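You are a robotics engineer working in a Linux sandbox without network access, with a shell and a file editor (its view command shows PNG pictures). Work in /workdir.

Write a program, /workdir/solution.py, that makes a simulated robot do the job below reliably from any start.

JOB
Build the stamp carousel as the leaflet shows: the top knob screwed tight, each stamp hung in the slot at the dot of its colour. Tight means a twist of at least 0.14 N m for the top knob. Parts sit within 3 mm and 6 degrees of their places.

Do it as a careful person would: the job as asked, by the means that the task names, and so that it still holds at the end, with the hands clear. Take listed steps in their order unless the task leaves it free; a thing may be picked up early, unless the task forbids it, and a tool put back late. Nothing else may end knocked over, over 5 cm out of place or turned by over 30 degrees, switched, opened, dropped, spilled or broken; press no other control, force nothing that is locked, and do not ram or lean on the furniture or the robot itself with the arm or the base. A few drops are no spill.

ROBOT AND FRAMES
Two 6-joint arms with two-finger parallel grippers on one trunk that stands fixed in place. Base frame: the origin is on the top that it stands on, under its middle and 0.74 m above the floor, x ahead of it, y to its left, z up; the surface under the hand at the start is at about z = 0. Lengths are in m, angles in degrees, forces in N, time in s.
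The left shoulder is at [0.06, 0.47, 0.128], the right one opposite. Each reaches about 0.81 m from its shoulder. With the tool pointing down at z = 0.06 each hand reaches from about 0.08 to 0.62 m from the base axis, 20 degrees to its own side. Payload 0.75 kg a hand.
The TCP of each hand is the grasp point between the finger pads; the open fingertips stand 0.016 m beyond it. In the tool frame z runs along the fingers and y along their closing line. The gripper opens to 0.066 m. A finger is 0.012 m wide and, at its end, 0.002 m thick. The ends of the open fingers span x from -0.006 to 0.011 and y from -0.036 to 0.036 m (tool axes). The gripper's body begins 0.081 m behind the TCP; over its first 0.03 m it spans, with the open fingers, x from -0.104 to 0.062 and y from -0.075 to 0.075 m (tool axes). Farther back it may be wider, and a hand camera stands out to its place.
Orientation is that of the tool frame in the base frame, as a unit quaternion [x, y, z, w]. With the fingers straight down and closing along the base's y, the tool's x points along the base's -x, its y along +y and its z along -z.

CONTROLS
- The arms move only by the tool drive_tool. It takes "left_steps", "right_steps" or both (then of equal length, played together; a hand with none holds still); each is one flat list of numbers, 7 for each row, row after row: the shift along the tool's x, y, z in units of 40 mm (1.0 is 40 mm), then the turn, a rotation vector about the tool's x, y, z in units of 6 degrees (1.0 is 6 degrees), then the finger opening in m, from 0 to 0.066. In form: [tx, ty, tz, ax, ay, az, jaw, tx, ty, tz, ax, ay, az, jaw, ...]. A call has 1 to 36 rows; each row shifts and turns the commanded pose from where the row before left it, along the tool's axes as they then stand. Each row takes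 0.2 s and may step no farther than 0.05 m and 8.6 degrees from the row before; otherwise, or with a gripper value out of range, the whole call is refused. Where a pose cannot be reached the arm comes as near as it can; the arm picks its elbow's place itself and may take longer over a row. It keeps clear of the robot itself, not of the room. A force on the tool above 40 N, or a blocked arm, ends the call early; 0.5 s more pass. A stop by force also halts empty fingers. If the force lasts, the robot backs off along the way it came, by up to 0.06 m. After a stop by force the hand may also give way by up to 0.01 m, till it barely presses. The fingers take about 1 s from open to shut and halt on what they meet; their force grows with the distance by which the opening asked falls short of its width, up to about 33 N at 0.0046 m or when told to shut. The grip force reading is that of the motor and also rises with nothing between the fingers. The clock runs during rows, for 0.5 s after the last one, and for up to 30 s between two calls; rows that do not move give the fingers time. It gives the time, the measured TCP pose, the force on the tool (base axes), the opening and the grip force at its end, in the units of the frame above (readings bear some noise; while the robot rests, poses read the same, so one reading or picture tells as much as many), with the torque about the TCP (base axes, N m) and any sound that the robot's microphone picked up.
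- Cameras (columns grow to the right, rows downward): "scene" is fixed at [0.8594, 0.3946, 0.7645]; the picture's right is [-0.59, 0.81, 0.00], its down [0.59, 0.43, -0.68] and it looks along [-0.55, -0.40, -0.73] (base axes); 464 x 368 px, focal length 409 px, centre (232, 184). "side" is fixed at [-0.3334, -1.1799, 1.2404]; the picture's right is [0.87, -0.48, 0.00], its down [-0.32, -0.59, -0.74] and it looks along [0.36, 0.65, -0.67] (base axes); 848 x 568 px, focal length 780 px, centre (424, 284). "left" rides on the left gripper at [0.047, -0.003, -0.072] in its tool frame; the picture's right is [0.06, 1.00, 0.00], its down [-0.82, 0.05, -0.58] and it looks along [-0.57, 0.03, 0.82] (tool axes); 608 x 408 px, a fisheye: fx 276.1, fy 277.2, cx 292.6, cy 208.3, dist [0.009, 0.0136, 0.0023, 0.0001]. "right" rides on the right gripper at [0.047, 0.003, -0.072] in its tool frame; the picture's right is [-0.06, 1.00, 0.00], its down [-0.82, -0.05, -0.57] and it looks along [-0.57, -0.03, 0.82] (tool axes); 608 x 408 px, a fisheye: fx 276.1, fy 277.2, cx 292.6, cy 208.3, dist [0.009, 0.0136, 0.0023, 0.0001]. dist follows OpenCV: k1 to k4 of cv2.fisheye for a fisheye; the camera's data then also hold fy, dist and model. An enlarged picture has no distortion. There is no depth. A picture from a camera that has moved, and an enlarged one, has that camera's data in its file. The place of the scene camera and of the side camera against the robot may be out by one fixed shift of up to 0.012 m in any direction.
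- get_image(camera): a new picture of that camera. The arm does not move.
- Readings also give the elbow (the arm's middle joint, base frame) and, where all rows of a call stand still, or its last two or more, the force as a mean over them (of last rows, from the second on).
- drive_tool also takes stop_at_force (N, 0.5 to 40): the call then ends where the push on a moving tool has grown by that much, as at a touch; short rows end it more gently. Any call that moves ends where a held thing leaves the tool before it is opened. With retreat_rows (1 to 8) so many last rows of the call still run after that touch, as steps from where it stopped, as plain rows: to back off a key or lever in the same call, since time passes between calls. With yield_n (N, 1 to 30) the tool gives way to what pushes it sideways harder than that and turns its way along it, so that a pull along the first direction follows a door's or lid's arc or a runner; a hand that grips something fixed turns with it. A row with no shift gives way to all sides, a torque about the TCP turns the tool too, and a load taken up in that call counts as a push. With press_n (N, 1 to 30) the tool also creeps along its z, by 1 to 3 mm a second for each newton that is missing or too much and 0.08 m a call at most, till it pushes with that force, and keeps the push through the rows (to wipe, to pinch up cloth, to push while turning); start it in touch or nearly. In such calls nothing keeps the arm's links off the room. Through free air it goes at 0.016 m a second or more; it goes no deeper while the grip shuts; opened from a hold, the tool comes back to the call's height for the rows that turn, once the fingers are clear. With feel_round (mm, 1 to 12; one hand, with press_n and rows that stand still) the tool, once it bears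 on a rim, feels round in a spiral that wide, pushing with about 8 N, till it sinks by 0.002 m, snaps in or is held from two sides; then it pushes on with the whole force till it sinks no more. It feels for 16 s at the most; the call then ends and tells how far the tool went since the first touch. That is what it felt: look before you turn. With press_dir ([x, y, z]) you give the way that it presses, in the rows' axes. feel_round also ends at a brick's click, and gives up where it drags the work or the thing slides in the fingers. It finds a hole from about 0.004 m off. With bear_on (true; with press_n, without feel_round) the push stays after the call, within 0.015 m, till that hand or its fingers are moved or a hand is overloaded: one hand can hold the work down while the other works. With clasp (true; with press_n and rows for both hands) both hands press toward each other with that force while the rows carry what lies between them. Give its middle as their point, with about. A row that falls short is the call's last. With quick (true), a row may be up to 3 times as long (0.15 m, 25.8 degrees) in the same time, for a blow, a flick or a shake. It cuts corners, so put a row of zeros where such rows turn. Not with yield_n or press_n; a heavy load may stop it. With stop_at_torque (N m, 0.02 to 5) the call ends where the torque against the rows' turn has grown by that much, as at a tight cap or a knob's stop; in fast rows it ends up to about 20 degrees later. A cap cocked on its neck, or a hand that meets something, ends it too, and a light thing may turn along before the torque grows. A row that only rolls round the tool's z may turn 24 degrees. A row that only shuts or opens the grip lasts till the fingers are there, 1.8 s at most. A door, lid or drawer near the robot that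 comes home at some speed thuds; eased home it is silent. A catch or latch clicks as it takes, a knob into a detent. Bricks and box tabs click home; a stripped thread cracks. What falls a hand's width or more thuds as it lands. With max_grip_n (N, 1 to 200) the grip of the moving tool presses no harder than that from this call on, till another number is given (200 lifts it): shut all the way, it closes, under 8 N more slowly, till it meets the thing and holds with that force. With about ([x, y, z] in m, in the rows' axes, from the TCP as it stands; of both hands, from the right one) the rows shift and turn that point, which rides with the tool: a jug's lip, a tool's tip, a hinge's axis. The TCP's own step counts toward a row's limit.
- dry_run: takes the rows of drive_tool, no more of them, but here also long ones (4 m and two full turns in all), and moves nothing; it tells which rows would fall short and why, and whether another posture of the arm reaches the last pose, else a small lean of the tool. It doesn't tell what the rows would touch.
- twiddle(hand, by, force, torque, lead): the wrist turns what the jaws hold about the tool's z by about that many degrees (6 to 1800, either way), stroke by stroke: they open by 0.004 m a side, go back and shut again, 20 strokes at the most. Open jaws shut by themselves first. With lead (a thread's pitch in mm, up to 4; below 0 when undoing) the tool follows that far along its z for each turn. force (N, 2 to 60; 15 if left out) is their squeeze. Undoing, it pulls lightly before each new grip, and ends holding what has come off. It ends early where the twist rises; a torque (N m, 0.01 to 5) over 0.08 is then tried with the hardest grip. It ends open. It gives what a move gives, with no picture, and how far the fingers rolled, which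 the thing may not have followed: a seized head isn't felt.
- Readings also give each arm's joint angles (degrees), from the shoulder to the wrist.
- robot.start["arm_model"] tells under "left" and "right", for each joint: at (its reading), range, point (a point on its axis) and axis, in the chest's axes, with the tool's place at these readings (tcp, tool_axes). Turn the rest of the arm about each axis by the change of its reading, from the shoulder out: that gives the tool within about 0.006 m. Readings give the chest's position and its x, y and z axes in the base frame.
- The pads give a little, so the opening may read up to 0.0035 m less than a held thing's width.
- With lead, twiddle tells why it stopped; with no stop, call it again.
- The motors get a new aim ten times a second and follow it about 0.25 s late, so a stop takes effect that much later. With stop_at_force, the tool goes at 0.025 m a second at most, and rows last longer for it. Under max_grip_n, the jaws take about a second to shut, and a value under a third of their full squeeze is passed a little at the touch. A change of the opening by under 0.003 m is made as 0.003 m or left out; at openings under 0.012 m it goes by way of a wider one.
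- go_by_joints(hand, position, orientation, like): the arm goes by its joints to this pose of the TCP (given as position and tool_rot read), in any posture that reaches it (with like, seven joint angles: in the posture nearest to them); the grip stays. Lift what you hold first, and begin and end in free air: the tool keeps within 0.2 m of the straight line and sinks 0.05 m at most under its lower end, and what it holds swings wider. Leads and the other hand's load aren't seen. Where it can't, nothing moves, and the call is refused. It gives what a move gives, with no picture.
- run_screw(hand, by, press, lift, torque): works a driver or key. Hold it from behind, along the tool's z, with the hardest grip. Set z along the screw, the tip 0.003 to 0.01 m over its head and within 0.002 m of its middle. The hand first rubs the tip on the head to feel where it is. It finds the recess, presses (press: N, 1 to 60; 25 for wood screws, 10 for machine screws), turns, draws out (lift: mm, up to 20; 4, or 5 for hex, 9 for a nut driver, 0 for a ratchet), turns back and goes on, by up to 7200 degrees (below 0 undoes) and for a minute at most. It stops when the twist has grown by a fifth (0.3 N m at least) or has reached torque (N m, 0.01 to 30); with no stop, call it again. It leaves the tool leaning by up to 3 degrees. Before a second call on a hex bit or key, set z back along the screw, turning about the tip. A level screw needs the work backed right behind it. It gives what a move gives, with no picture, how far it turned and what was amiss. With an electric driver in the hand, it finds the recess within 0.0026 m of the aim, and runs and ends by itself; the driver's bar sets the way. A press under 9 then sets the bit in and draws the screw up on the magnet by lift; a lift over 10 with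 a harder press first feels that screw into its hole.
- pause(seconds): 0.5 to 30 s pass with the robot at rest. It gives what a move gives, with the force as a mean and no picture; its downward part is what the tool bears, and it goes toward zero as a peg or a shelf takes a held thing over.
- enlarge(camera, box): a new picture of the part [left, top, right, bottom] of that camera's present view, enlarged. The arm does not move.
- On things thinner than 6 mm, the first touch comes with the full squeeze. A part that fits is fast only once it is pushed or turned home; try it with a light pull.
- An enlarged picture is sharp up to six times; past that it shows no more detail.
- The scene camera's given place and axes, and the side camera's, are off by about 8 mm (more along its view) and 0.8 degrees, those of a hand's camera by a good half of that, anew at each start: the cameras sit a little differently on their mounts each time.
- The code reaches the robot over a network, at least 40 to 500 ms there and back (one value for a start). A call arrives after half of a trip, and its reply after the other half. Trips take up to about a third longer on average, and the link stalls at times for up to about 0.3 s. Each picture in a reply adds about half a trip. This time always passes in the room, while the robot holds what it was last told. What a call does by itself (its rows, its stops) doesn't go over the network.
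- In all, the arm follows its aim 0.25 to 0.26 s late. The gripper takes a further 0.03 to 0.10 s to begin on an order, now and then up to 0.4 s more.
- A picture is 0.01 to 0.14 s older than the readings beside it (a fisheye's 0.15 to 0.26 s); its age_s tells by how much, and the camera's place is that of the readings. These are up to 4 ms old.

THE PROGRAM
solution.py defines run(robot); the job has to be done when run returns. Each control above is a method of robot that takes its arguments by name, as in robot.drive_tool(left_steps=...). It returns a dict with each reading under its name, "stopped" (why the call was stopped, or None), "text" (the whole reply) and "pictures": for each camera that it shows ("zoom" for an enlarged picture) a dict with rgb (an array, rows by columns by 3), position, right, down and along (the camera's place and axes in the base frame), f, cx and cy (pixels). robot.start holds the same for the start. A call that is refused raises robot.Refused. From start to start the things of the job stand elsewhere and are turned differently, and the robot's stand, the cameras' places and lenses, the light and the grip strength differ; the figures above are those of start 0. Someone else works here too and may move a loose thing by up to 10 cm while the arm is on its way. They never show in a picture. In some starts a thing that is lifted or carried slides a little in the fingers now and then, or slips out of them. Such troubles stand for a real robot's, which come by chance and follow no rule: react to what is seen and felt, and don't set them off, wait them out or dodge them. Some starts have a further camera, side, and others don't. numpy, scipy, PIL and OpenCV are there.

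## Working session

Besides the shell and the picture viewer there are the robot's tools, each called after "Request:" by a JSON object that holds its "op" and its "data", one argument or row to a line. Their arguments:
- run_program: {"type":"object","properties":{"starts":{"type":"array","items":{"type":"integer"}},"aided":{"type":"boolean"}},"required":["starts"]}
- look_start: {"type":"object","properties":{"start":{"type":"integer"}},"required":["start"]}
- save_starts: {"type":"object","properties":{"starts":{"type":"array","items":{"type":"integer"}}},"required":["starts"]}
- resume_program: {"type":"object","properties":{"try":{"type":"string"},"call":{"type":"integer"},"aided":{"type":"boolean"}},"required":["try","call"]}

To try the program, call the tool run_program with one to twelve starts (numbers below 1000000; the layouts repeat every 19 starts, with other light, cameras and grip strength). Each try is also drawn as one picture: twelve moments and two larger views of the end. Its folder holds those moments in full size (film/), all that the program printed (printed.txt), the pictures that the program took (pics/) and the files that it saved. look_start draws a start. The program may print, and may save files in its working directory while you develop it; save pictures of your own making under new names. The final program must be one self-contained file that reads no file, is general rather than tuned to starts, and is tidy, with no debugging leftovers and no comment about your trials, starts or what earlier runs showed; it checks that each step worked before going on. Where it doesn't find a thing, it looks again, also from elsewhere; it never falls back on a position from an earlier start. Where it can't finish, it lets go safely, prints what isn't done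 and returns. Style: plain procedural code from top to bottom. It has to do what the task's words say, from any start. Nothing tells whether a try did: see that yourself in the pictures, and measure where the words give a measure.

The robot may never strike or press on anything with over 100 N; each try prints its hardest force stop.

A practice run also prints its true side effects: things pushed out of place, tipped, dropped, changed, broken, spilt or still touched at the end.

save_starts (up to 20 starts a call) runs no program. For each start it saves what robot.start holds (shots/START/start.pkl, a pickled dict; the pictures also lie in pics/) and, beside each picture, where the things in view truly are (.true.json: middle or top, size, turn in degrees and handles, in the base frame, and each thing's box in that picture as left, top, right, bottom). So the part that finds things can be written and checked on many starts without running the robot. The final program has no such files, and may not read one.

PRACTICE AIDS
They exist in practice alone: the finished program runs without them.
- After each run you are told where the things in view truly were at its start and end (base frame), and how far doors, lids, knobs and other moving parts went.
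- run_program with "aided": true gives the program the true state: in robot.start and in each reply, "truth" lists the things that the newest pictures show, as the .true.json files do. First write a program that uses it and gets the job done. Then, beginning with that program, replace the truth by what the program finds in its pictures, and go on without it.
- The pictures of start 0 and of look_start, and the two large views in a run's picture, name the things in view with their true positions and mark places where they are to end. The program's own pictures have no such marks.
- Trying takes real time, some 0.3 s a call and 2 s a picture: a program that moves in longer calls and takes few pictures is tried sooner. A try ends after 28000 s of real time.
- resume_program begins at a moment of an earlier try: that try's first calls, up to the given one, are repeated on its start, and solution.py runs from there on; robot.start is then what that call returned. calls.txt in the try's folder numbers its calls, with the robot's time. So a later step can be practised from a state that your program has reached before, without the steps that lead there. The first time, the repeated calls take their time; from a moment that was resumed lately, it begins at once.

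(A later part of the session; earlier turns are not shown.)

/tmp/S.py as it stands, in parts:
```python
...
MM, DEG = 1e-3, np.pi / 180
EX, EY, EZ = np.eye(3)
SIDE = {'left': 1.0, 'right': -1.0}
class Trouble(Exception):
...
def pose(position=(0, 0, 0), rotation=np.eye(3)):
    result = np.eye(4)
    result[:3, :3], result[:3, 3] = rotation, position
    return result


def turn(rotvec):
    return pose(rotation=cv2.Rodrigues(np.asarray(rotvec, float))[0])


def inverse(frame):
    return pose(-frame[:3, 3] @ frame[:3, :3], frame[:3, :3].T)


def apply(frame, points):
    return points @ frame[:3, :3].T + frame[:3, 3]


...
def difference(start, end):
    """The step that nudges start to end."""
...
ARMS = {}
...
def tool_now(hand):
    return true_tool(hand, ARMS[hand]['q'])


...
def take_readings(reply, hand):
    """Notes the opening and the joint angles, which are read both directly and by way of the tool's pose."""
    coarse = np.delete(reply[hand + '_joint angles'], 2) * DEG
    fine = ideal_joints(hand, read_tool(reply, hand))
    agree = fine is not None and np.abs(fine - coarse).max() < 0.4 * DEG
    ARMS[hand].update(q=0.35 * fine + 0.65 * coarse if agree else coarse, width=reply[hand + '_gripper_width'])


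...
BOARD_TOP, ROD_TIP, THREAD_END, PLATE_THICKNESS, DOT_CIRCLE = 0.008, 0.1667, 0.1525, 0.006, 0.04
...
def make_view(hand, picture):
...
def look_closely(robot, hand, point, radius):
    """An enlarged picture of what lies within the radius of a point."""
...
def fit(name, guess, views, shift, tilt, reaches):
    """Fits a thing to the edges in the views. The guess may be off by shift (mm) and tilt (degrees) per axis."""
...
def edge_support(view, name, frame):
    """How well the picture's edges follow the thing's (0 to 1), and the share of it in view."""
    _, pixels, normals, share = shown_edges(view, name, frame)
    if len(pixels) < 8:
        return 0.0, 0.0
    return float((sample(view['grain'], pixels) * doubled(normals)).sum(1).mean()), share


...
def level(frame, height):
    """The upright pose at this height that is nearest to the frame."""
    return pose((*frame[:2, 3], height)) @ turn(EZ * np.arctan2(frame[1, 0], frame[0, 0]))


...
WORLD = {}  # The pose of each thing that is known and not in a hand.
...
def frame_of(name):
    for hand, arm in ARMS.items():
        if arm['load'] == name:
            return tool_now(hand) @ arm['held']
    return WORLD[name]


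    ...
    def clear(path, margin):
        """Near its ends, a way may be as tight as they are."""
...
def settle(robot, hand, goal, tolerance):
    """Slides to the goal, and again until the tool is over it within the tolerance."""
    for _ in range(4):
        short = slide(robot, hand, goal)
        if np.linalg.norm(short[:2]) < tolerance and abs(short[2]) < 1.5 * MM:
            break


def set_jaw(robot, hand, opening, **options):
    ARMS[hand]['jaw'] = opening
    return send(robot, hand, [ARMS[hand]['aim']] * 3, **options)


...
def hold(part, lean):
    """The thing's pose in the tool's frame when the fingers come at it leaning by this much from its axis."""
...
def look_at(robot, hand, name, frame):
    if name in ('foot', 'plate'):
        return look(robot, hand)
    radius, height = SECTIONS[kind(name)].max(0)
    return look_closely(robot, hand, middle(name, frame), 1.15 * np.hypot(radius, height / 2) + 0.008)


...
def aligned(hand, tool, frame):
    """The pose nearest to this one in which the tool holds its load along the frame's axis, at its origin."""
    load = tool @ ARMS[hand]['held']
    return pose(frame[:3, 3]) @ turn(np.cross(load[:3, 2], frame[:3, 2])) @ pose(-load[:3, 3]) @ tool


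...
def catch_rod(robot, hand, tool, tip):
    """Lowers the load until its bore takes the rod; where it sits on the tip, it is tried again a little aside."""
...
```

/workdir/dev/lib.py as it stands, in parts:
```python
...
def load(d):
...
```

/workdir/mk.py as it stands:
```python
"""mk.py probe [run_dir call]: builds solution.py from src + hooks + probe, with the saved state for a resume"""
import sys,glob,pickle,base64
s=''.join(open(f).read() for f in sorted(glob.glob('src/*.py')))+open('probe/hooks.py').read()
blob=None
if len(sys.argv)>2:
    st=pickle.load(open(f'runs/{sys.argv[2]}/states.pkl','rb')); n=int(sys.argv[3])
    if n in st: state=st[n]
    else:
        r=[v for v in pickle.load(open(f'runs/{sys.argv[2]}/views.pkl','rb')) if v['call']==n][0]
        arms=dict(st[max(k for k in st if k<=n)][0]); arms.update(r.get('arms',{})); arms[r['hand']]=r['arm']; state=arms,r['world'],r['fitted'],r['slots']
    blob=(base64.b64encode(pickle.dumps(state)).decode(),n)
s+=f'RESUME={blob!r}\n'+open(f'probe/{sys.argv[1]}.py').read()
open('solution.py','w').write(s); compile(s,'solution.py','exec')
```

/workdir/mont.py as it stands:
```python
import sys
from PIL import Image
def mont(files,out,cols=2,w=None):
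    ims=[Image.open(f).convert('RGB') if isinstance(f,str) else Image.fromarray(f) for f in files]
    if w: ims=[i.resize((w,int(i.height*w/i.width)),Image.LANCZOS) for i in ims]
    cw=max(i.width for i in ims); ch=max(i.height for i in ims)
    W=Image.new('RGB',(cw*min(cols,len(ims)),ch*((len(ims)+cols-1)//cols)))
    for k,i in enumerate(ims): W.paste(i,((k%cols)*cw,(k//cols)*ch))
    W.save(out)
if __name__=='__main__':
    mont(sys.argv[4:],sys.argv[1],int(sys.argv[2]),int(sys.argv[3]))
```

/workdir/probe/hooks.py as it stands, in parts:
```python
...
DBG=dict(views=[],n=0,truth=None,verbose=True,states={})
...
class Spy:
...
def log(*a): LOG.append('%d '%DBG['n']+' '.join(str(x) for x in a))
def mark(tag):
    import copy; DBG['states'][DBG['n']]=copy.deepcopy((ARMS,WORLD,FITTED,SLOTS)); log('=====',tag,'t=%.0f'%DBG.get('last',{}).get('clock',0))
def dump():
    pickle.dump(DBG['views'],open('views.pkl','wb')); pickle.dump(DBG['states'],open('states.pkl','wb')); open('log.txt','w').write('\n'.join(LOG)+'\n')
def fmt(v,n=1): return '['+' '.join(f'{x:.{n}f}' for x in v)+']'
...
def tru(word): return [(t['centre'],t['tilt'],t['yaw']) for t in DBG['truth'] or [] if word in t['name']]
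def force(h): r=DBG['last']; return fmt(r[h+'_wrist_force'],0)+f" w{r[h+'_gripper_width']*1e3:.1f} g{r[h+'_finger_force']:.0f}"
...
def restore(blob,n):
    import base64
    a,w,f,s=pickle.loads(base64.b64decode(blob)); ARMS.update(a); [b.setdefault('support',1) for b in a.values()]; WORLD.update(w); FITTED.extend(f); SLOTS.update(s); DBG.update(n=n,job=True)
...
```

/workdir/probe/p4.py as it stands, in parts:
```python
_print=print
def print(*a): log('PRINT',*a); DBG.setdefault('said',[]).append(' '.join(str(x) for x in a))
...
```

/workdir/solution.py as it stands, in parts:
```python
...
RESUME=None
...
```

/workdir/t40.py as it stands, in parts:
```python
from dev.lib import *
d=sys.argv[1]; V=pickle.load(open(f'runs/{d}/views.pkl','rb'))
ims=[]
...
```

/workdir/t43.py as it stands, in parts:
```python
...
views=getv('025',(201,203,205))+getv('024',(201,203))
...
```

View /tmp/a.png

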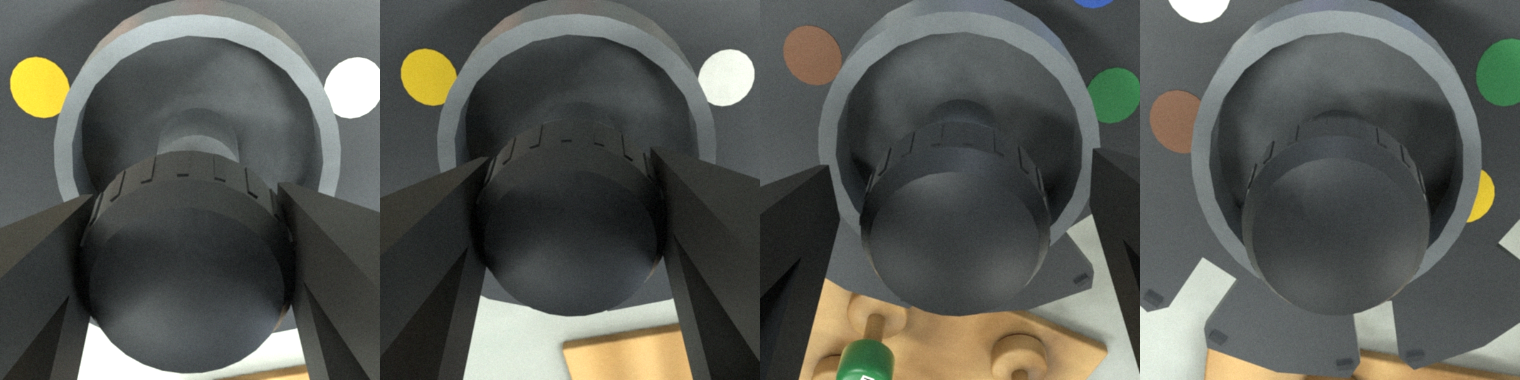

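```bash
cd /workdir && cat probe/p3.py; cat dev/ed.py; sed -n 1,60p dev/lib.py; sed -n 100,171p runs/028_start27/log.txt | cut -c1-200
```

```text
def run(robot):
    robot=Spy(robot)
    try:
        restore(*RESUME); hand='right'
        for name,leans,back in (('knob',(-45,-25,30),0.03),('dish',(-50,-25),0.06),('plate',(-50,),0.09)):
            for lean in leans:
                f=WORLD[name]; m=middle(name,f); best=None
                for spin in range(0,360,15):
                    tool=pose(m)@turn(EZ*spin*DEG)@inverse(pose((0.004,0,0.016+back))@turn(-EY*(np.pi+lean*DEG)))
                    q=joints_for(hand,tool)
                    if q is not None and room(hand,q,hand_spheres(OPEN),WORLD)>0.005 and (best is None or strain(q)<best[0]): best=strain(q),tool
                if best and route(hand,best[1]):
                    ARMS[hand]['jaw']=OPEN; travel(robot,hand,best[1]); look_closely(robot,hand,m,{'knob':0.025,'dish':0.04,'plate':0.06}[name]); log(name,lean)
    except Exception as e:
        log(repr(e) if isinstance(e,Trouble) else traceback.format_exc()[-500:]); print(repr(e))
    finally: dump()
def sub(f,a,b):
    f='/workdir/src/'+f; s=open(f).read(); assert s.count(a)==1,(f,a,s.count(a)); open(f,'w').write(s.replace(a,b))
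def cut(f,a,b,new):
    f='/workdir/src/'+f; s=open(f).read(); i=s.index(a); j=s.index(b,i+1) if b else len(s); open(f,'w').write(s[:i]+new+s[j:])
import sys,pickle,glob,time,importlib,types
import numpy as np, cv2
sys.path.insert(0,'/workdir')
from mont import mont
np.set_printoptions(precision=2,suppress=True,linewidth=200)
src=''.join(open(f).read() for f in sorted(glob.glob('/workdir/src/*.py')))
open('/tmp/S.py','w').write(src); sys.path.insert(0,'/tmp')
import S
from S import *
def load(d):
    L=pickle.load(open(d+'/log.pkl','rb')); ARMS.clear(); views=[]; fingers={}; truth={}
    for l in L:
        h=l['hand']
        if h not in ARMS: ARMS[h]=dict(errors=np.zeros(12),given_mount=l['given'],mount=l['given'],load=None)
        ARMS[h].update(q=l['q'],width=l['w']); v=make_view(h,l['pic']); v['truth']=l['truth']
        for t in l['truth'] or []: truth[t['name']+(str(t['centre']) if t['name']=='round stamp' else '')]=t
        if l['kind']=='fingers': fingers[h]=v
        else: views.append(v)
    return views,fingers,list(truth.values())
def draw(view,items,scale=1,mask=False,gain=1.3):
    im=np.clip(view['rgb']*gain,0,255).astype(np.uint8)
    if mask: im[view['clear']<.5,0]=110
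    im=cv2.resize(im,None,fx=scale,fy=scale,interpolation=cv2.INTER_CUBIC)
    for name,frame in items:
        for u in shown_edges(view,name,frame)[1]:
            cv2.circle(im,tuple(int(round(v*16)) for v in (u+.5)*scale-.5),10,(255,0,255),-1,cv2.LINE_AA,4)
    return im
def loadcal(d):
    V,F,T=load(d); C=pickle.load(open(d+'/cal.pkl','rb'))
    for h in SIDE: ARMS[h]['errors'],ARMS[h]['mount']=C[h]
    for v in V: place_camera(v)
    return V,T
def kindof(t): return {'round stamp':'stamp','carousel parts board':'parts board','stamp board':'stamp board'}.get(t['name'],t['name'].split()[-1])
def trueframe(t):
    k=kindof(t); R=Rotation.from_euler('xz',[t['tilt'],t['yaw']],degrees=True).as_matrix()
    if k in BOARDS or k=='leaflet': return pose((*t['centre'][:2],0))@turn(EZ*(t['yaw']+90)*DEG)
    return pose(t['centre'],R)@pose(-EZ*t['size'][2]/2)
def crop(view,name,frame,half=30,scale=4,plain=False):
    u=np.clip(project(view,middle(name,frame)[None])[0].astype(int),half,np.array(view['rgb'].shape[1::-1])-half)
    return draw(view,[] if plain else [(name,frame)],scale)[(u[1]-half)*scale:(u[1]+half)*scale,(u[0]-half)*scale:(u[0]+half)*scale]
163   slide l [248 -51 197] short [-0.0 -0.9 -1.3][0.1 -0.0 0.1] [-3 10 -4] w24.2 g22
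164   slide l [248 -51 187] short [-1.0 0.4 -0.5][-0.1 0.1 -0.0] [2 -2 3] w24.2 g22
165   load plate [1.1 -0.1 -0.5][-0.0 4.0 -1.6] True sup 0.79
166 STOPPED drive_tool stopped in row 3 (left hand): the force on the tool changed by as much as was asked; the commanded pose now lies on the row's line, as far along as th
167   load plate [0.0 0.0 -0.0][-0.1 -0.0 -0.2] True sup 0.81
168 drive_tool t=409 ['the left tool went since the first touch: [0.0004, -0.0003, -0.0009]'] [-2 4 5] w23.3 g22
169 go_by_joints t=410 [] [-3 9 -4] w23.3 g22
170   load plate [1.1 0.1 -0.9][-2.9 -2.1 -8.0] True sup 0.71
171   jaw 42 [0 -0 -0] w42.5 g0
172   slide l [247 -36 176] short [0.8 -0.2 2.9][-0.6 -0.3 0.2] [0 -2 -5] w42.5 g0
173   noted plate True [0.0 0.0 0.0] sup 0.77
173 ===== collar t=415
173  carry collar ('left', 'collar') lean -15 from [222 359 18] [0.00 -0.00 1.00] rest None
175   refine collar q 0.98 [0.6 -0.3 -0.0] [-0.0 -0.2 -0.0]
176   slide l [224 364 53] short [-2.7 -0.1 -0.7][-0.2 0.5 -0.1] [1 0 4] w36.3 g0
177   refine collar q 0.95 [0.1 0.1 -0.1] [-0.0 -0.0 -0.0]
178   slide l [223 360 38] short [-0.8 1.5 -0.2][0.1 0.1 0.3] [1 0 3] w36.3 g0
179   slide l [222 358 30] short [-1.0 -0.2 -0.4][-0.2 0.1 0.1] [2 0 4] w36.3 g0
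180   jaw 0 [-1 1 6] w17.6 g22
181   slide l [222 358 55] short [0.6 0.2 -1.2][0.2 0.0 0.2] [0 -0 -6] w17.6 g22
182   load collar [-0.1 0.5 -0.2][-0.1 0.1 0.1] True sup 0.98
186   rod [248.9 -48.2 167.0] moved [1.1 1.1 0.3] sup 0.85
188   load collar [0.1 0.0 -0.1][-0.1 0.1 0.1] True sup 0.97
189   slide l [249 -50 196] short [-0.9 0.1 -1.6][0.0 -0.1 -0.1] [6 -15 5] w17.6 g21
190   slide l [249 -50 191] short [-0.2 0.5 1.9][0.1 -0.0 0.0] [7 -17 4] w17.6 g22
191   slide l [249 -50 191] short [0.4 -0.9 0.4][-0.2 -0.1 0.1] [3 -7 -2] w17.6 g22
192   slide l [249 -50 191] short [0.1 -0.2 0.1][0.0 0.0 0.1] [-3 10 -4] w17.6 g22
193   slide l [249 -50 181] short [-0.4 0.1 -2.0][-0.0 0.1 0.1] [6 -14 3] w17.6 g22
194   load collar [0.0 0.0 -0.0][-0.0 -0.0 0.0] True sup 0.96
196   load collar [0.1 0.0 -0.0][-0.1 0.2 0.1] True sup 0.82
198   load collar [-0.0 0.0 0.0][0.1 -0.0 -0.1] True sup 0.62
199   jaw 36 [2 -4 2] w35.6 g0
200   slide l [245 -34 193] short [1.1 -1.1 1.9][-0.3 0.0 0.2] [2 -2 -4] w35.6 g0
201   carousel [0.5 0.5 0.6] tilt[0.0 -0.1] yaw -0.0 sup 0.73
202   noted collar True [0.0 0.0 0.0] sup 0.76
202 ===== dish t=467
202  carry dish ('right', 'dish') lean 0 from [354 -449 17] [0.00 -0.00 1.00] rest None
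205   refine dish q 0.85 [0.3 0.0 1.3] [-0.1 -0.3 -0.0]
206   slide r [358 -449 52] short [-1.7 -0.1 -0.3][0.1 -0.0 0.1] [1 -0 4] w66.0 g0
207   refine dish q 0.82 [-0.4 -0.2 -0.1] [0.0 -0.0 0.0]
208   slide r [357 -449 36] short [-1.6 -0.5 -0.1][0.0 0.1 -0.1] [-0 1 3] w66.0 g0
209   slide r [357 -449 28] short [-1.0 -0.1 -0.0][-0.0 0.1 -0.0] [1 0 2] w66.0 g0
210   jaw 0 [-0 0 2] w50.8 g22
211   slide r [358 -449 53] short [1.2 0.1 0.1][-0.0 -0.2 -0.0] [1 -0 -6] w50.8 g22
212   load dish [-0.5 0.1 -0.2][0.1 0.0 -0.0] True sup 0.83
216   rod [248.6 -49.6 167.7] moved [-0.9 -1.8 1.0] sup 0.84
218   load dish [0.1 -0.0 -0.1][0.0 0.3 0.0] True sup 0.73
219   slide r [251 -46 194] short [-0.4 0.2 1.3][0.3 0.0 -0.2] [5 12 3] w50.8 g22
220   slide r [251 -46 189] short [0.7 -0.5 0.3][-0.2 -0.2 -0.2] [6 11 2] w50.8 g22
221   slide r [251 -46 189] short [0.5 0.4 -0.7][0.1 -0.1 0.2] [4 8 -1] w50.8 g22
222   slide r [251 -46 179] short [-0.4 -0.5 -2.6][-0.3 0.2 -0.2] [-0 0 4] w50.8 g22
223   load dish [0.0 -0.0 -0.0][0.0 0.0 -0.0] True sup 0.72
225   load dish [-0.0 -0.0 0.0][0.0 -0.1 -0.0] True sup 0.70
227   load dish [0.0 -0.1 0.1][0.2 0.1 -0.0] True sup 0.63
228   jaw 66 [0 -1 3] w65.8 g0
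229   slide r [250 -46 213] short [-0.9 0.8 1.1][0.2 -0.1 0.3] [-4 -7 -4] w65.8 g0
230   carousel [0.2 0.3 0.9] tilt[0.1 0.0] yaw -0.1 sup 0.69
231   noted dish True [0.0 0.0 0.0] sup 0.78
231 ===== knob t=522
231  carry knob ('right', 'knob') lean 0 from [289 -441 19] [0.00 0.00 1.00] rest None
233   refine knob q 0.87 [0.3 -0.8 0.5] [0.2 0.2 -0.0]
234   slide r [289 -442 52] short [-1.1 -1.0 -1.6][-0.2 0.1 0.4] [1 1 4] w45.8 g0
235   refine knob q 0.87 [-0.1 0.2 0.4] [-0.0 -0.1 -0.0]
236   slide r [289 -442 36] short [-1.3 -0.6 -0.2][0.2 0.0 -0.1] [1 -0 4] w45.8 g0
237   slide r [289 -442 28] short [-0.2 -0.6 -0.9][0.1 0.3 -0.1] [2 0 5] w45.8 g0
238   jaw 0 [-2 -0 6] w27.3 g22
239   slide r [289 -442 54] short [1.0 -0.1 -1.1][-0.3 -0.1 0.0] [0 0 -6] w27.3 g22
240   load knob [-0.3 0.4 0.2][-0.1 -0.2 0.0] True sup 0.91
244   rod [248.6 -49.6 167.7] moved [-0.1 -0.4 1.0] sup 0.85
246   load knob [0.0 0.1 -0.2][-0.2 -0.2 -0.0] True sup 0.69
247   slide r [249 -50 196] short [-0.5 0.2 -1.4][-0.2 -0.1 0.1] [5 10 3] w27.3 g22
247 ===== hover t=554
```

```bash
cd /workdir
cat > probe/p5.py <<'E'
def roll(robot, hand, angle, pace, **options):
    arm, count = ARMS[hand], int(abs(angle) / pace) + 1
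    reply = robot.drive_tool(**{hand + '_steps': [0, 0, 0, 0, 0, angle / count / (6 * DEG), arm['jaw']] * count}, **options)
    take_readings(reply, hand)
    arm['order'] = arm['order'] - np.eye(6)[5] * SIDE[hand] * angle
    arm['aim'] = arm['aim'] @ turn(EZ * angle)
    return reply
def run(robot):
    robot=Spy(robot)
    try:
        restore(*RESUME); hand=[h for h in SIDE if ARMS[h]['load']][0]; arm=ARMS[hand]; s=SIDE[hand]
        take_readings(robot.start,hand)
        tip=pose(apply(WORLD['foot'],EZ*ROD_TIP)); tool=tool_now(hand)
        def rep(t,pic=True):
            if pic: look_closely(robot,hand,tip[:3,3],0.03)
            log(t,'t=%.0f'%DBG['last']['clock'],fmt(tool_now(hand)[:3,3]/MM),tru('knob'),tru('foot'),tru('plate'),force(hand),fmt(DBG['last'][hand+'_torque'],2),'q6 %.1f order %.1f'%(arm['q'][5]/DEG,arm['order'][5]/DEG))
        catch_rod(robot,hand,tool,tip); rep('down')
        held=arm['held']
        for k in range(12):
            left=(140*DEG+s*arm['q'][5])
            r=roll(robot,hand,left,8*DEG,stop_at_torque=0.08); rep('turned')
            if r['stopped']: log(r['text'][-600:]); mark('stop'); break
            WORLD['knob']=frame_of('knob'); arm['load']=None
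            set_jaw(robot,hand,0.044)
            roll(robot,hand,-280*DEG,23*DEG)
            v=look_at(robot,hand,'knob',WORLD['knob'])
            f=fit('knob',WORLD['knob'],[v],2,0.3,(3,2,1.2,0.7,0.5)); log('  seen',fmt(f[:3,3]/MM),'%.2f'%edge_support(v,'knob',f)[0])
            WORLD['knob']=level(f,f[2,3])
            arm['held']=hold('knob',0)
            goal=aligned(hand,tool_now(hand),WORLD['knob'])
            if np.linalg.norm(difference(tool_now(hand),goal)[:2])>0.8*MM or abs(difference(tool_now(hand),goal)[2])>2*MM: settle(robot,hand,goal,0.8*MM)
            set_jaw(robot,hand,0.0); arm.update(load='knob',held=inverse(tool_now(hand))@WORLD.pop('knob'))
        for tq in (0.15,0.25,0.4):
            r=roll(robot,hand,15*DEG,1*DEG,stop_at_torque=tq); rep('tight %.2f'%tq)
    except Exception as e:
        log(repr(e) if isinstance(e,Trouble) else traceback.format_exc()[-500:]); _print(repr(e))
    finally: dump()
E
python mk.py p5 028_start27 247
```

```text
(no output)
```

Request:
{"op": "resume_program", "data": {
  "try": "028_start27",
  "call": 247,
  "aided": true
}}

```text
start 27: the program ran to its end; ended at 739 s after 75 calls; force stops 0; side effects: sc knob is still touched; picture: runs/029_start27/film.png
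truly, at the start (base frame, m): carousel foot middle [0.315, -0.04, 0.083], turned -90.0 degrees; chrome column middle [0.364, 0.311, 0.038], turned -83.0 degrees; brass bearing middle [0.37, 0.361, 0.011], turned 8.0 degrees; slotted plate middle [0.26, 0.218, 0.02], turned -103.0 degrees; teal collar middle [0.219, 0.36, 0.018], turned 150.0 degrees; clip dish middle [0.353, -0.447, 0.018], turned 24.0 degrees; round stamp middle [0.35, -0.25, 0.04], turned -90.0 degrees; round stamp middle [0.27, -0.308, 0.04], turned -90.0 degrees; round stamp middle [0.449, -0.361, 0.013], turned 82.0 degrees; round stamp middle [0.27, -0.192, 0.04], turned -90.0 degrees; round stamp middle [0.27, -0.366, 0.04], turned -90.0 degrees; round stamp middle [0.327, -0.348, 0.04], turned -155.0 degrees; round stamp middle [0.27, -0.25, 0.04], turned -90.0 degrees; round stamp middle [0.35, -0.192, 0.04], turned -90.0 degrees; top knob middle [0.288, -0.44, 0.019], turned 79.0 degrees; leaflet middle [0.555, -0.04, 0.133], turned -90.0 degrees
truly, at the end (base frame, m): carousel foot middle [0.243, -0.054, 0.083], turned -86.0 degrees; chrome column middle [0.243, -0.054, 0.05], turned -136.0 degrees; brass bearing middle [0.243, -0.054, 0.085], turned -173.0 degrees; slotted plate middle [0.243, -0.054, 0.102], turned -144.0 degrees; teal collar middle [0.243, -0.054, 0.124], turned 149.0 degrees; clip dish middle [0.243, -0.054, 0.144], turned 53.0 degrees; round stamp middle [0.35, -0.25, 0.04], turned -90.0 degrees; round stamp middle [0.27, -0.308, 0.04], turned -90.0 degrees; round stamp middle [0.449, -0.361, 0.013], turned 82.0 degrees; round stamp middle [0.27, -0.192, 0.04], turned -90.0 degrees; round stamp middle [0.27, -0.366, 0.04], turned -90.0 degrees; round stamp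 middle [0.327, -0.348, 0.04], turned -155.0 degrees; round stamp middle [0.27, -0.25, 0.04], turned -90.0 degrees; round stamp middle [0.35, -0.192, 0.04], turned -90.0 degrees; top knob middle [0.243, -0.054, 0.166], turned 109.0 degrees; leaflet middle [0.555, -0.04, 0.133], turned -90.0 degrees
```

```bash
cd /workdir && grep -v 'slide\|jaw' runs/029_start27/log.txt | cut -c1-420
```

```text
250   load knob [0.0 -0.1 -0.4][-0.1 -0.2 -0.0] True sup 0.57
251 down t=557 [249.0 -49.3 182.6] [([0.247, -0.048, 0.173], 0, 139.0)] [([0.247, -0.048, 0.083], 0, -57.0)] [([0.247, -0.047, 0.102], 0, -115.0)] [2 5 11] w27.1 g22 [-0.21 0.20 -0.02] q6 -1.1 order -0.9
253 turned t=564 [248.5 -49.8 181.6] [([0.247, -0.048, 0.173], 0, -2.0)] [([0.247, -0.048, 0.083], 0, -57.0)] [([0.247, -0.047, 0.102], 0, -115.0)] [1 -0 5] w26.8 g22 [-0.29 0.07 0.06] q6 139.9 order 140.2
256   seen [248.7 -49.6 162.4] 0.63
261 turned t=585 [247.4 -47.0 181.9] [([0.246, -0.046, 0.172], 0, 78.0)] [([0.246, -0.046, 0.083], 0, -59.0)] [([0.246, -0.046, 0.102], 0, -117.0)] [-1 1 2] w26.8 g21 [-0.24 0.20 0.07] q6 139.7 order 140.1
264   seen [247.6 -47.8 161.5] 0.63
271 turned t=608 [249.5 -52.9 181.1] [([0.247, -0.049, 0.172], 1, 158.0)] [([0.247, -0.051, 0.084], 1, -68.0)] [([0.247, -0.05, 0.103], 1, -126.0)] [1 -0 -1] w27.5 g22 [-0.09 -0.06 0.06] q6 139.7 order 140.1
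274   seen [248.1 -53.7 160.6] 0.60
281 turned t=633 [249.4 -56.3 179.6] [([0.247, -0.053, 0.17], 0, -120.0)] [([0.247, -0.053, 0.083], 0, -70.0)] [([0.247, -0.053, 0.102], 0, -128.0)] [1 0 6] w27.5 g23 [0.23 -0.18 0.05] q6 139.7 order 139.9
284   seen [248.7 -54.9 159.3] 0.64
289 turned t=656 [247.7 -55.9 177.2] [([0.246, -0.054, 0.169], 0, -39.0)] [([0.246, -0.054, 0.083], 0, -75.0)] [([0.246, -0.055, 0.102], 0, -133.0)] [2 5 -0] w26.6 g21 [-0.16 0.13 0.02] q6 139.5 order 139.8
292   seen [247.6 -56.3 158.5] 0.63
297 turned t=676 [246.3 -57.8 178.3] [([0.244, -0.055, 0.168], 0, 40.0)] [([0.244, -0.055, 0.083], 0, -81.0)] [([0.245, -0.056, 0.102], 0, -139.0)] [2 1 -1] w26.8 g22 [-0.04 -0.03 0.08] q6 139.8 order 140.0
300   seen [246.4 -57.4 157.8] 0.64
303 turned t=691 [245.8 -56.8 178.3] [([0.244, -0.055, 0.167], 0, 121.0)] [([0.244, -0.055, 0.083], 0, -84.0)] [([0.244, -0.056, 0.102], 0, -142.0)] [2 2 -2] w27.5 g22 [-0.16 0.07 0.03] q6 139.5 order 139.7
306   seen [246.1 -57.0 156.9] 0.63
309 turned t=710 [245.8 -56.9 177.8] [([0.244, -0.055, 0.166], 0, -158.0)] [([0.244, -0.055, 0.083], 0, -84.0)] [([0.244, -0.055, 0.102], 0, -142.0)] [3 5 -0] w27.5 g22 [-0.10 0.13 0.03] q6 139.8 order 140.0
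312   seen [245.9 -57.0 155.7] 0.59
315 STOPPED drive_tool stopped in row 10 (right hand): the torque grew by the amount asked; the commanded pose is now the measured one
316 turned t=724 [246.1 -57.0 175.4] [([0.244, -0.055, 0.166], 0, 131.0)] [([0.244, -0.055, 0.083], 0, -84.0)] [([0.244, -0.055, 0.102], 0, -142.0)] [2 3 3] w26.6 g22 [-0.28 0.05 -0.11] q6 -67.8 order 140.1
316 6, 0.424]
right_position: [0.2463, -0.0606, 0.1743]
right_tool_rot: [0.916, -0.4, -0.009, 0.011]
right_wrist_force: [1.5, 2.8, 3.1]
right_torque: [-0.28, 0.05, -0.11]
right_gripper_width: 0.0266
right_finger_force: 21.9
right_joint angles: [65.1, 19.2, 0.0, 74.2, 1.0, 88.0, -67.8]
right_elbow: [0.125, -0.329, 0.3919]
right joints allow a turn about the tool's z of: [240.0, -100.0]
chest position: [0.0001, -0.0002, 0.128]
chest axes: [[1.0, 0.0, 0.0], [0.0, 1.0, 0.0], [0.0, 0.0, 1.0]]
stopped in row 10 (right hand): the torque grew by the amount asked; the commanded pose is now the measured one
316 ===== stop t=724
317 STOPPED drive_tool stopped in row 12 (right hand): the torque grew by the amount asked; the commanded pose is now the measured one
318 tight 0.15 t=729 [246.8 -57.3 175.2] [([0.244, -0.055, 0.166], 0, 125.0)] [([0.244, -0.055, 0.083], 0, -84.0)] [([0.244, -0.055, 0.102], 0, -142.0)] [1 3 4] w26.8 g22 [0.00 0.07 -0.01] q6 -58.8 order 155.1
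320 tight 0.25 t=734 [246.2 -57.3 174.9] [([0.244, -0.055, 0.166], 0, 113.0)] [([0.244, -0.055, 0.083], 0, -84.0)] [([0.244, -0.055, 0.102], 0, -142.0)] [2 4 4] w26.6 g22 [-0.23 0.05 0.28] q6 -45.6 order 170.1
322 tight 0.40 t=739 [245.7 -57.5 174.7] [([0.243, -0.054, 0.166], 0, 109.0)] [([0.243, -0.054, 0.083], 0, -86.0)] [([0.243, -0.054, 0.102], 0, -144.0)] [0 1 2] w27.1 g22 [-0.02 -0.04 0.34] q6 -31.2 order 185.1
```

```bash
cd /workdir && cat t43.py | head -20; cat > t50.py <<'E'
from dev.lib import *
d=sys.argv[1]; V=pickle.load(open(f'runs/{d}/views.pkl','rb'))
for r in V:
    h=r['hand']; ARMS.update(r.get('arms',{})); ARMS[h]=dict(r['arm']); WORLD.clear(); WORLD.update(r['world']); v=make_view(h,r['pic'])
    g=frame_of('knob'); f=fit('knob',g,[v],2,0.3,(3,2,1.2,0.7,0.5))
    t=[t['centre'] for t in r['truth'] if 'knob' in t['name']]
    print(r['call'],'q6 %.0f'%(v['q'][5]/DEG),f[:3,3]/MM,'in tool',(inverse(tool_now(h))@f)[:3,3]/MM,'tilt',tool_now(h)[:2,2]/DEG,'%.2f'%edge_support(v,'knob',f)[0],t)
E
python t50.py 029_start27; grep 'slide' runs/029_start27/log.txt | cut -c1-150
```

```text
from dev.lib import *
from scipy.optimize import minimize
def getv(d,calls):
    V=pickle.load(open(glob.glob(f'runs/{d}*')[0]+'/views.pkl','rb')); out=[]
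    for r in V:
        if r['call'] in calls:
            ARMS[r['hand']]=dict(r['arm']); WORLD.update(r['world']); out.append(make_view(r['hand'],r['pic']))
    return out
views=getv('025',(201,203,205))+getv('024',(201,203))
home=pose((*WORLD['knob'][:2,3],.008))
def sec(p): rb,z1,z2,rt,z3,r0=p; return np.array([(0,14),(4.3,14),(4.3,0),(r0,0),(r0,z1),(rb,z1),(rb,z2),(rt,z3),(0,z3)])*MM
fr=[home]*5
def cost(p,refit=True):
    SECTIONS['knob']=sec(p); t=0
    for k,v in enumerate(views):
        f=fit('knob',fr[k],[v],(3,3,.5),.01,(1,.5)); m=match_edges(v,'knob',f,.5*MM)
        t+=np.mean(1-m['weight']**.3*np.exp(-(m['gap']/(.25*MM))**2))
    return t
p=np.array([15,6,18,12.5,22,9.]); SECTIONS['knob']=sec(p)
fr=[fit('knob',home,[v],(3,3,.5),.01,(3,2,1,.5)) for v in views]
250 q6 -1 [248.99 -49.26 162.77] in tool [-0.04  0.2  20.06] tilt [ 0.4  -0.25] 0.56 [[0.247, -0.048, 0.173]]
251 q6 -1 [248.95 -49.22 162.84] in tool [-0.03  0.22 19.71] tilt [ 0.39 -0.22] 0.58 [[0.247, -0.048, 0.173]]
253 q6 140 [248.74 -49.82 162.13] in tool [-0.02  0.21 19.43] tilt [ 0.06 -0.26] 0.65 [[0.247, -0.048, 0.173]]
256 q6 -140 [248.7  -49.55 162.36] in tool [-0.61 -0.4  16.07] tilt [ 0.18 -0.38] 0.63 [[0.247, -0.048, 0.173]]
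261 q6 140 [247.78 -47.79 161.4 ] in tool [-1.01  0.23 20.49] tilt [-0.4   0.19] 0.62 [[0.246, -0.046, 0.172]]
264 q6 -140 [247.58 -47.76 161.55] in tool [-2.9  -0.61 20.6 ] tilt [-0.13  0.39] 0.63 [[0.246, -0.046, 0.172]]
271 q6 140 [248.68 -51.22 161.37] in tool [ 1.99  0.04 19.77] tilt [-0.63 -0.57] 0.63 [[0.247, -0.049, 0.172]]
274 q6 -140 [248.08 -53.69 160.59] in tool [-0.01  3.49 21.51] tilt [-0.67 -0.24] 0.60 [[0.246, -0.052, 0.171]]
281 q6 140 [248.64 -54.72 159.54] in tool [ 1.82 -0.04 20.02] tilt [-0.51 -0.57] 0.67 [[0.247, -0.053, 0.17]]
284 q6 -140 [248.66 -54.88 159.31] in tool [ 1.8   1.81 19.78] tilt [-0.47 -0.38] 0.64 [[0.247, -0.053, 0.17]]
289 q6 140 [247.98 -56.46 158.48] in tool [-0.63  0.14 18.69] tilt [-0.15 -0.09] 0.69 [[0.246, -0.054, 0.169]]
292 q6 -140 [247.64 -56.34 158.47] in tool [-1.64 -0.36 20.46] tilt [ 0.04 -0.  ] 0.63 [[0.246, -0.054, 0.169]]
297 q6 140 [246.28 -57.34 157.79] in tool [ 0.36  0.18 20.48] tilt [-0.35  0.12] 0.66 [[0.244, -0.055, 0.168]]
300 q6 -140 [246.42 -57.4  157.81] in tool [-0.48  0.62 21.19] tilt [-0.17  0.34] 0.64 [[0.244, -0.055, 0.168]]
303 q6 139 [246.02 -57.24 156.77] in tool [-0.66  0.16 21.53] tilt [-0.24  0.24] 0.62 [[0.244, -0.055, 0.167]]
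306 q6 -140 [246.1  -56.97 156.93] in tool [-0.04  0.62 21.94] tilt [-0.27  0.33] 0.63 [[0.244, -0.055, 0.167]]
309 q6 140 [245.98 -57.02 155.63] in tool [-0.31  0.19 22.16] tilt [-0.24  0.26] 0.63 [[0.244, -0.055, 0.166]]
312 q6 -140 [245.9  -57.04 155.66] in tool [ 0.41  0.08 22.2 ] tilt [-0.35  0.17] 0.59 [[0.244, -0.055, 0.166]]
316 q6 -68 [245.76 -56.52 155.44] in tool [-0.54  0.01 20.  ] tilt [-0.   0.2] 0.62 [[0.244, -0.055, 0.166]]
318 q6 -59 [246.21 -56.69 155.63] in tool [-0.8   0.16 19.54] tilt [0.12 0.19] 0.60 [[0.244, -0.055, 0.166]]
320 q6 -46 [245.96 -56.59 155.43] in tool [-0.74  0.04 19.49] tilt [0.22 0.14] 0.63 [[0.244, -0.055, 0.166]]
322 q6 -31 [245.22 -55.55 155.39] in tool [-1.97  0.26 19.31] tilt [0.15 0.11] 0.61 [[0.243, -0.054, 0.166]]
248   slide r [249 -50 190] short [-0.1 -0.1 0.4][-0.1 0.1 -0.1] [-0 -3 -0] w27.3 g22
249   slide r [249 -50 180] short [0.3 -0.5 -2.3][-0.1 -0.0 -0.1] [2 5 11] w27.1 g22
257   slide r [249 -50 182] short [1.0 1.3 0.8][0.3 -0.1 -0.2] [2 1 -4] w43.8 g0
258   slide r [249 -50 182] short [0.3 -0.3 0.4][-0.1 0.1 0.1] [-3 -6 -3] w43.8 g0
265   slide r [248 -48 182] short [-0.2 1.1 -0.3][0.4 -0.2 -0.1] [3 9 1] w44.0 g0
266   slide r [248 -48 182] short [-1.2 -0.4 -0.3][0.0 0.2 -0.1] [5 8 2] w44.0 g0
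267   slide r [248 -48 182] short [0.2 -1.0 -0.3][-0.1 0.2 0.4] [7 12 3] w44.0 g0
268   slide r [248 -48 182] short [0.9 1.3 0.3][0.0 -0.2 0.2] [3 10 1] w44.0 g0
275   slide r [248 -54 181] short [-0.9 -0.3 0.6][-0.2 -0.2 0.1] [6 13 3] w44.4 g0
276   slide r [248 -54 181] short [-0.1 1.2 0.4][0.2 -0.1 -0.0] [4 4 -1] w44.4 g0
277   slide r [248 -54 181] short [-1.2 -0.8 -0.7][-0.3 0.4 -0.0] [-2 -5 -1] w44.4 g0
278   slide r [248 -54 181] short [1.2 0.8 -0.6][0.3 -0.1 -0.0] [-2 -4 -0] w44.4 g0
285   slide r [249 -55 179] short [0.8 -1.4 0.9][0.1 -0.2 -0.0] [4 8 0] w44.4 g0
286   slide r [249 -55 179] short [0.3 -0.6 1.3][-0.0 0.2 0.1] [5 11 2] w44.4 g0
293   slide r [248 -56 178] short [-0.9 -0.7 0.1][0.0 0.1 -0.1] [5 11 2] w43.8 g0
294   slide r [248 -56 178] short [-0.7 -0.3 -0.1][0.1 0.1 -0.0] [6 12 2] w43.8 g0
313   slide r [246 -57 176] short [-0.3 -0.1 -0.1][-0.2 0.1 -0.1] [2 4 2] w44.4 g0
```

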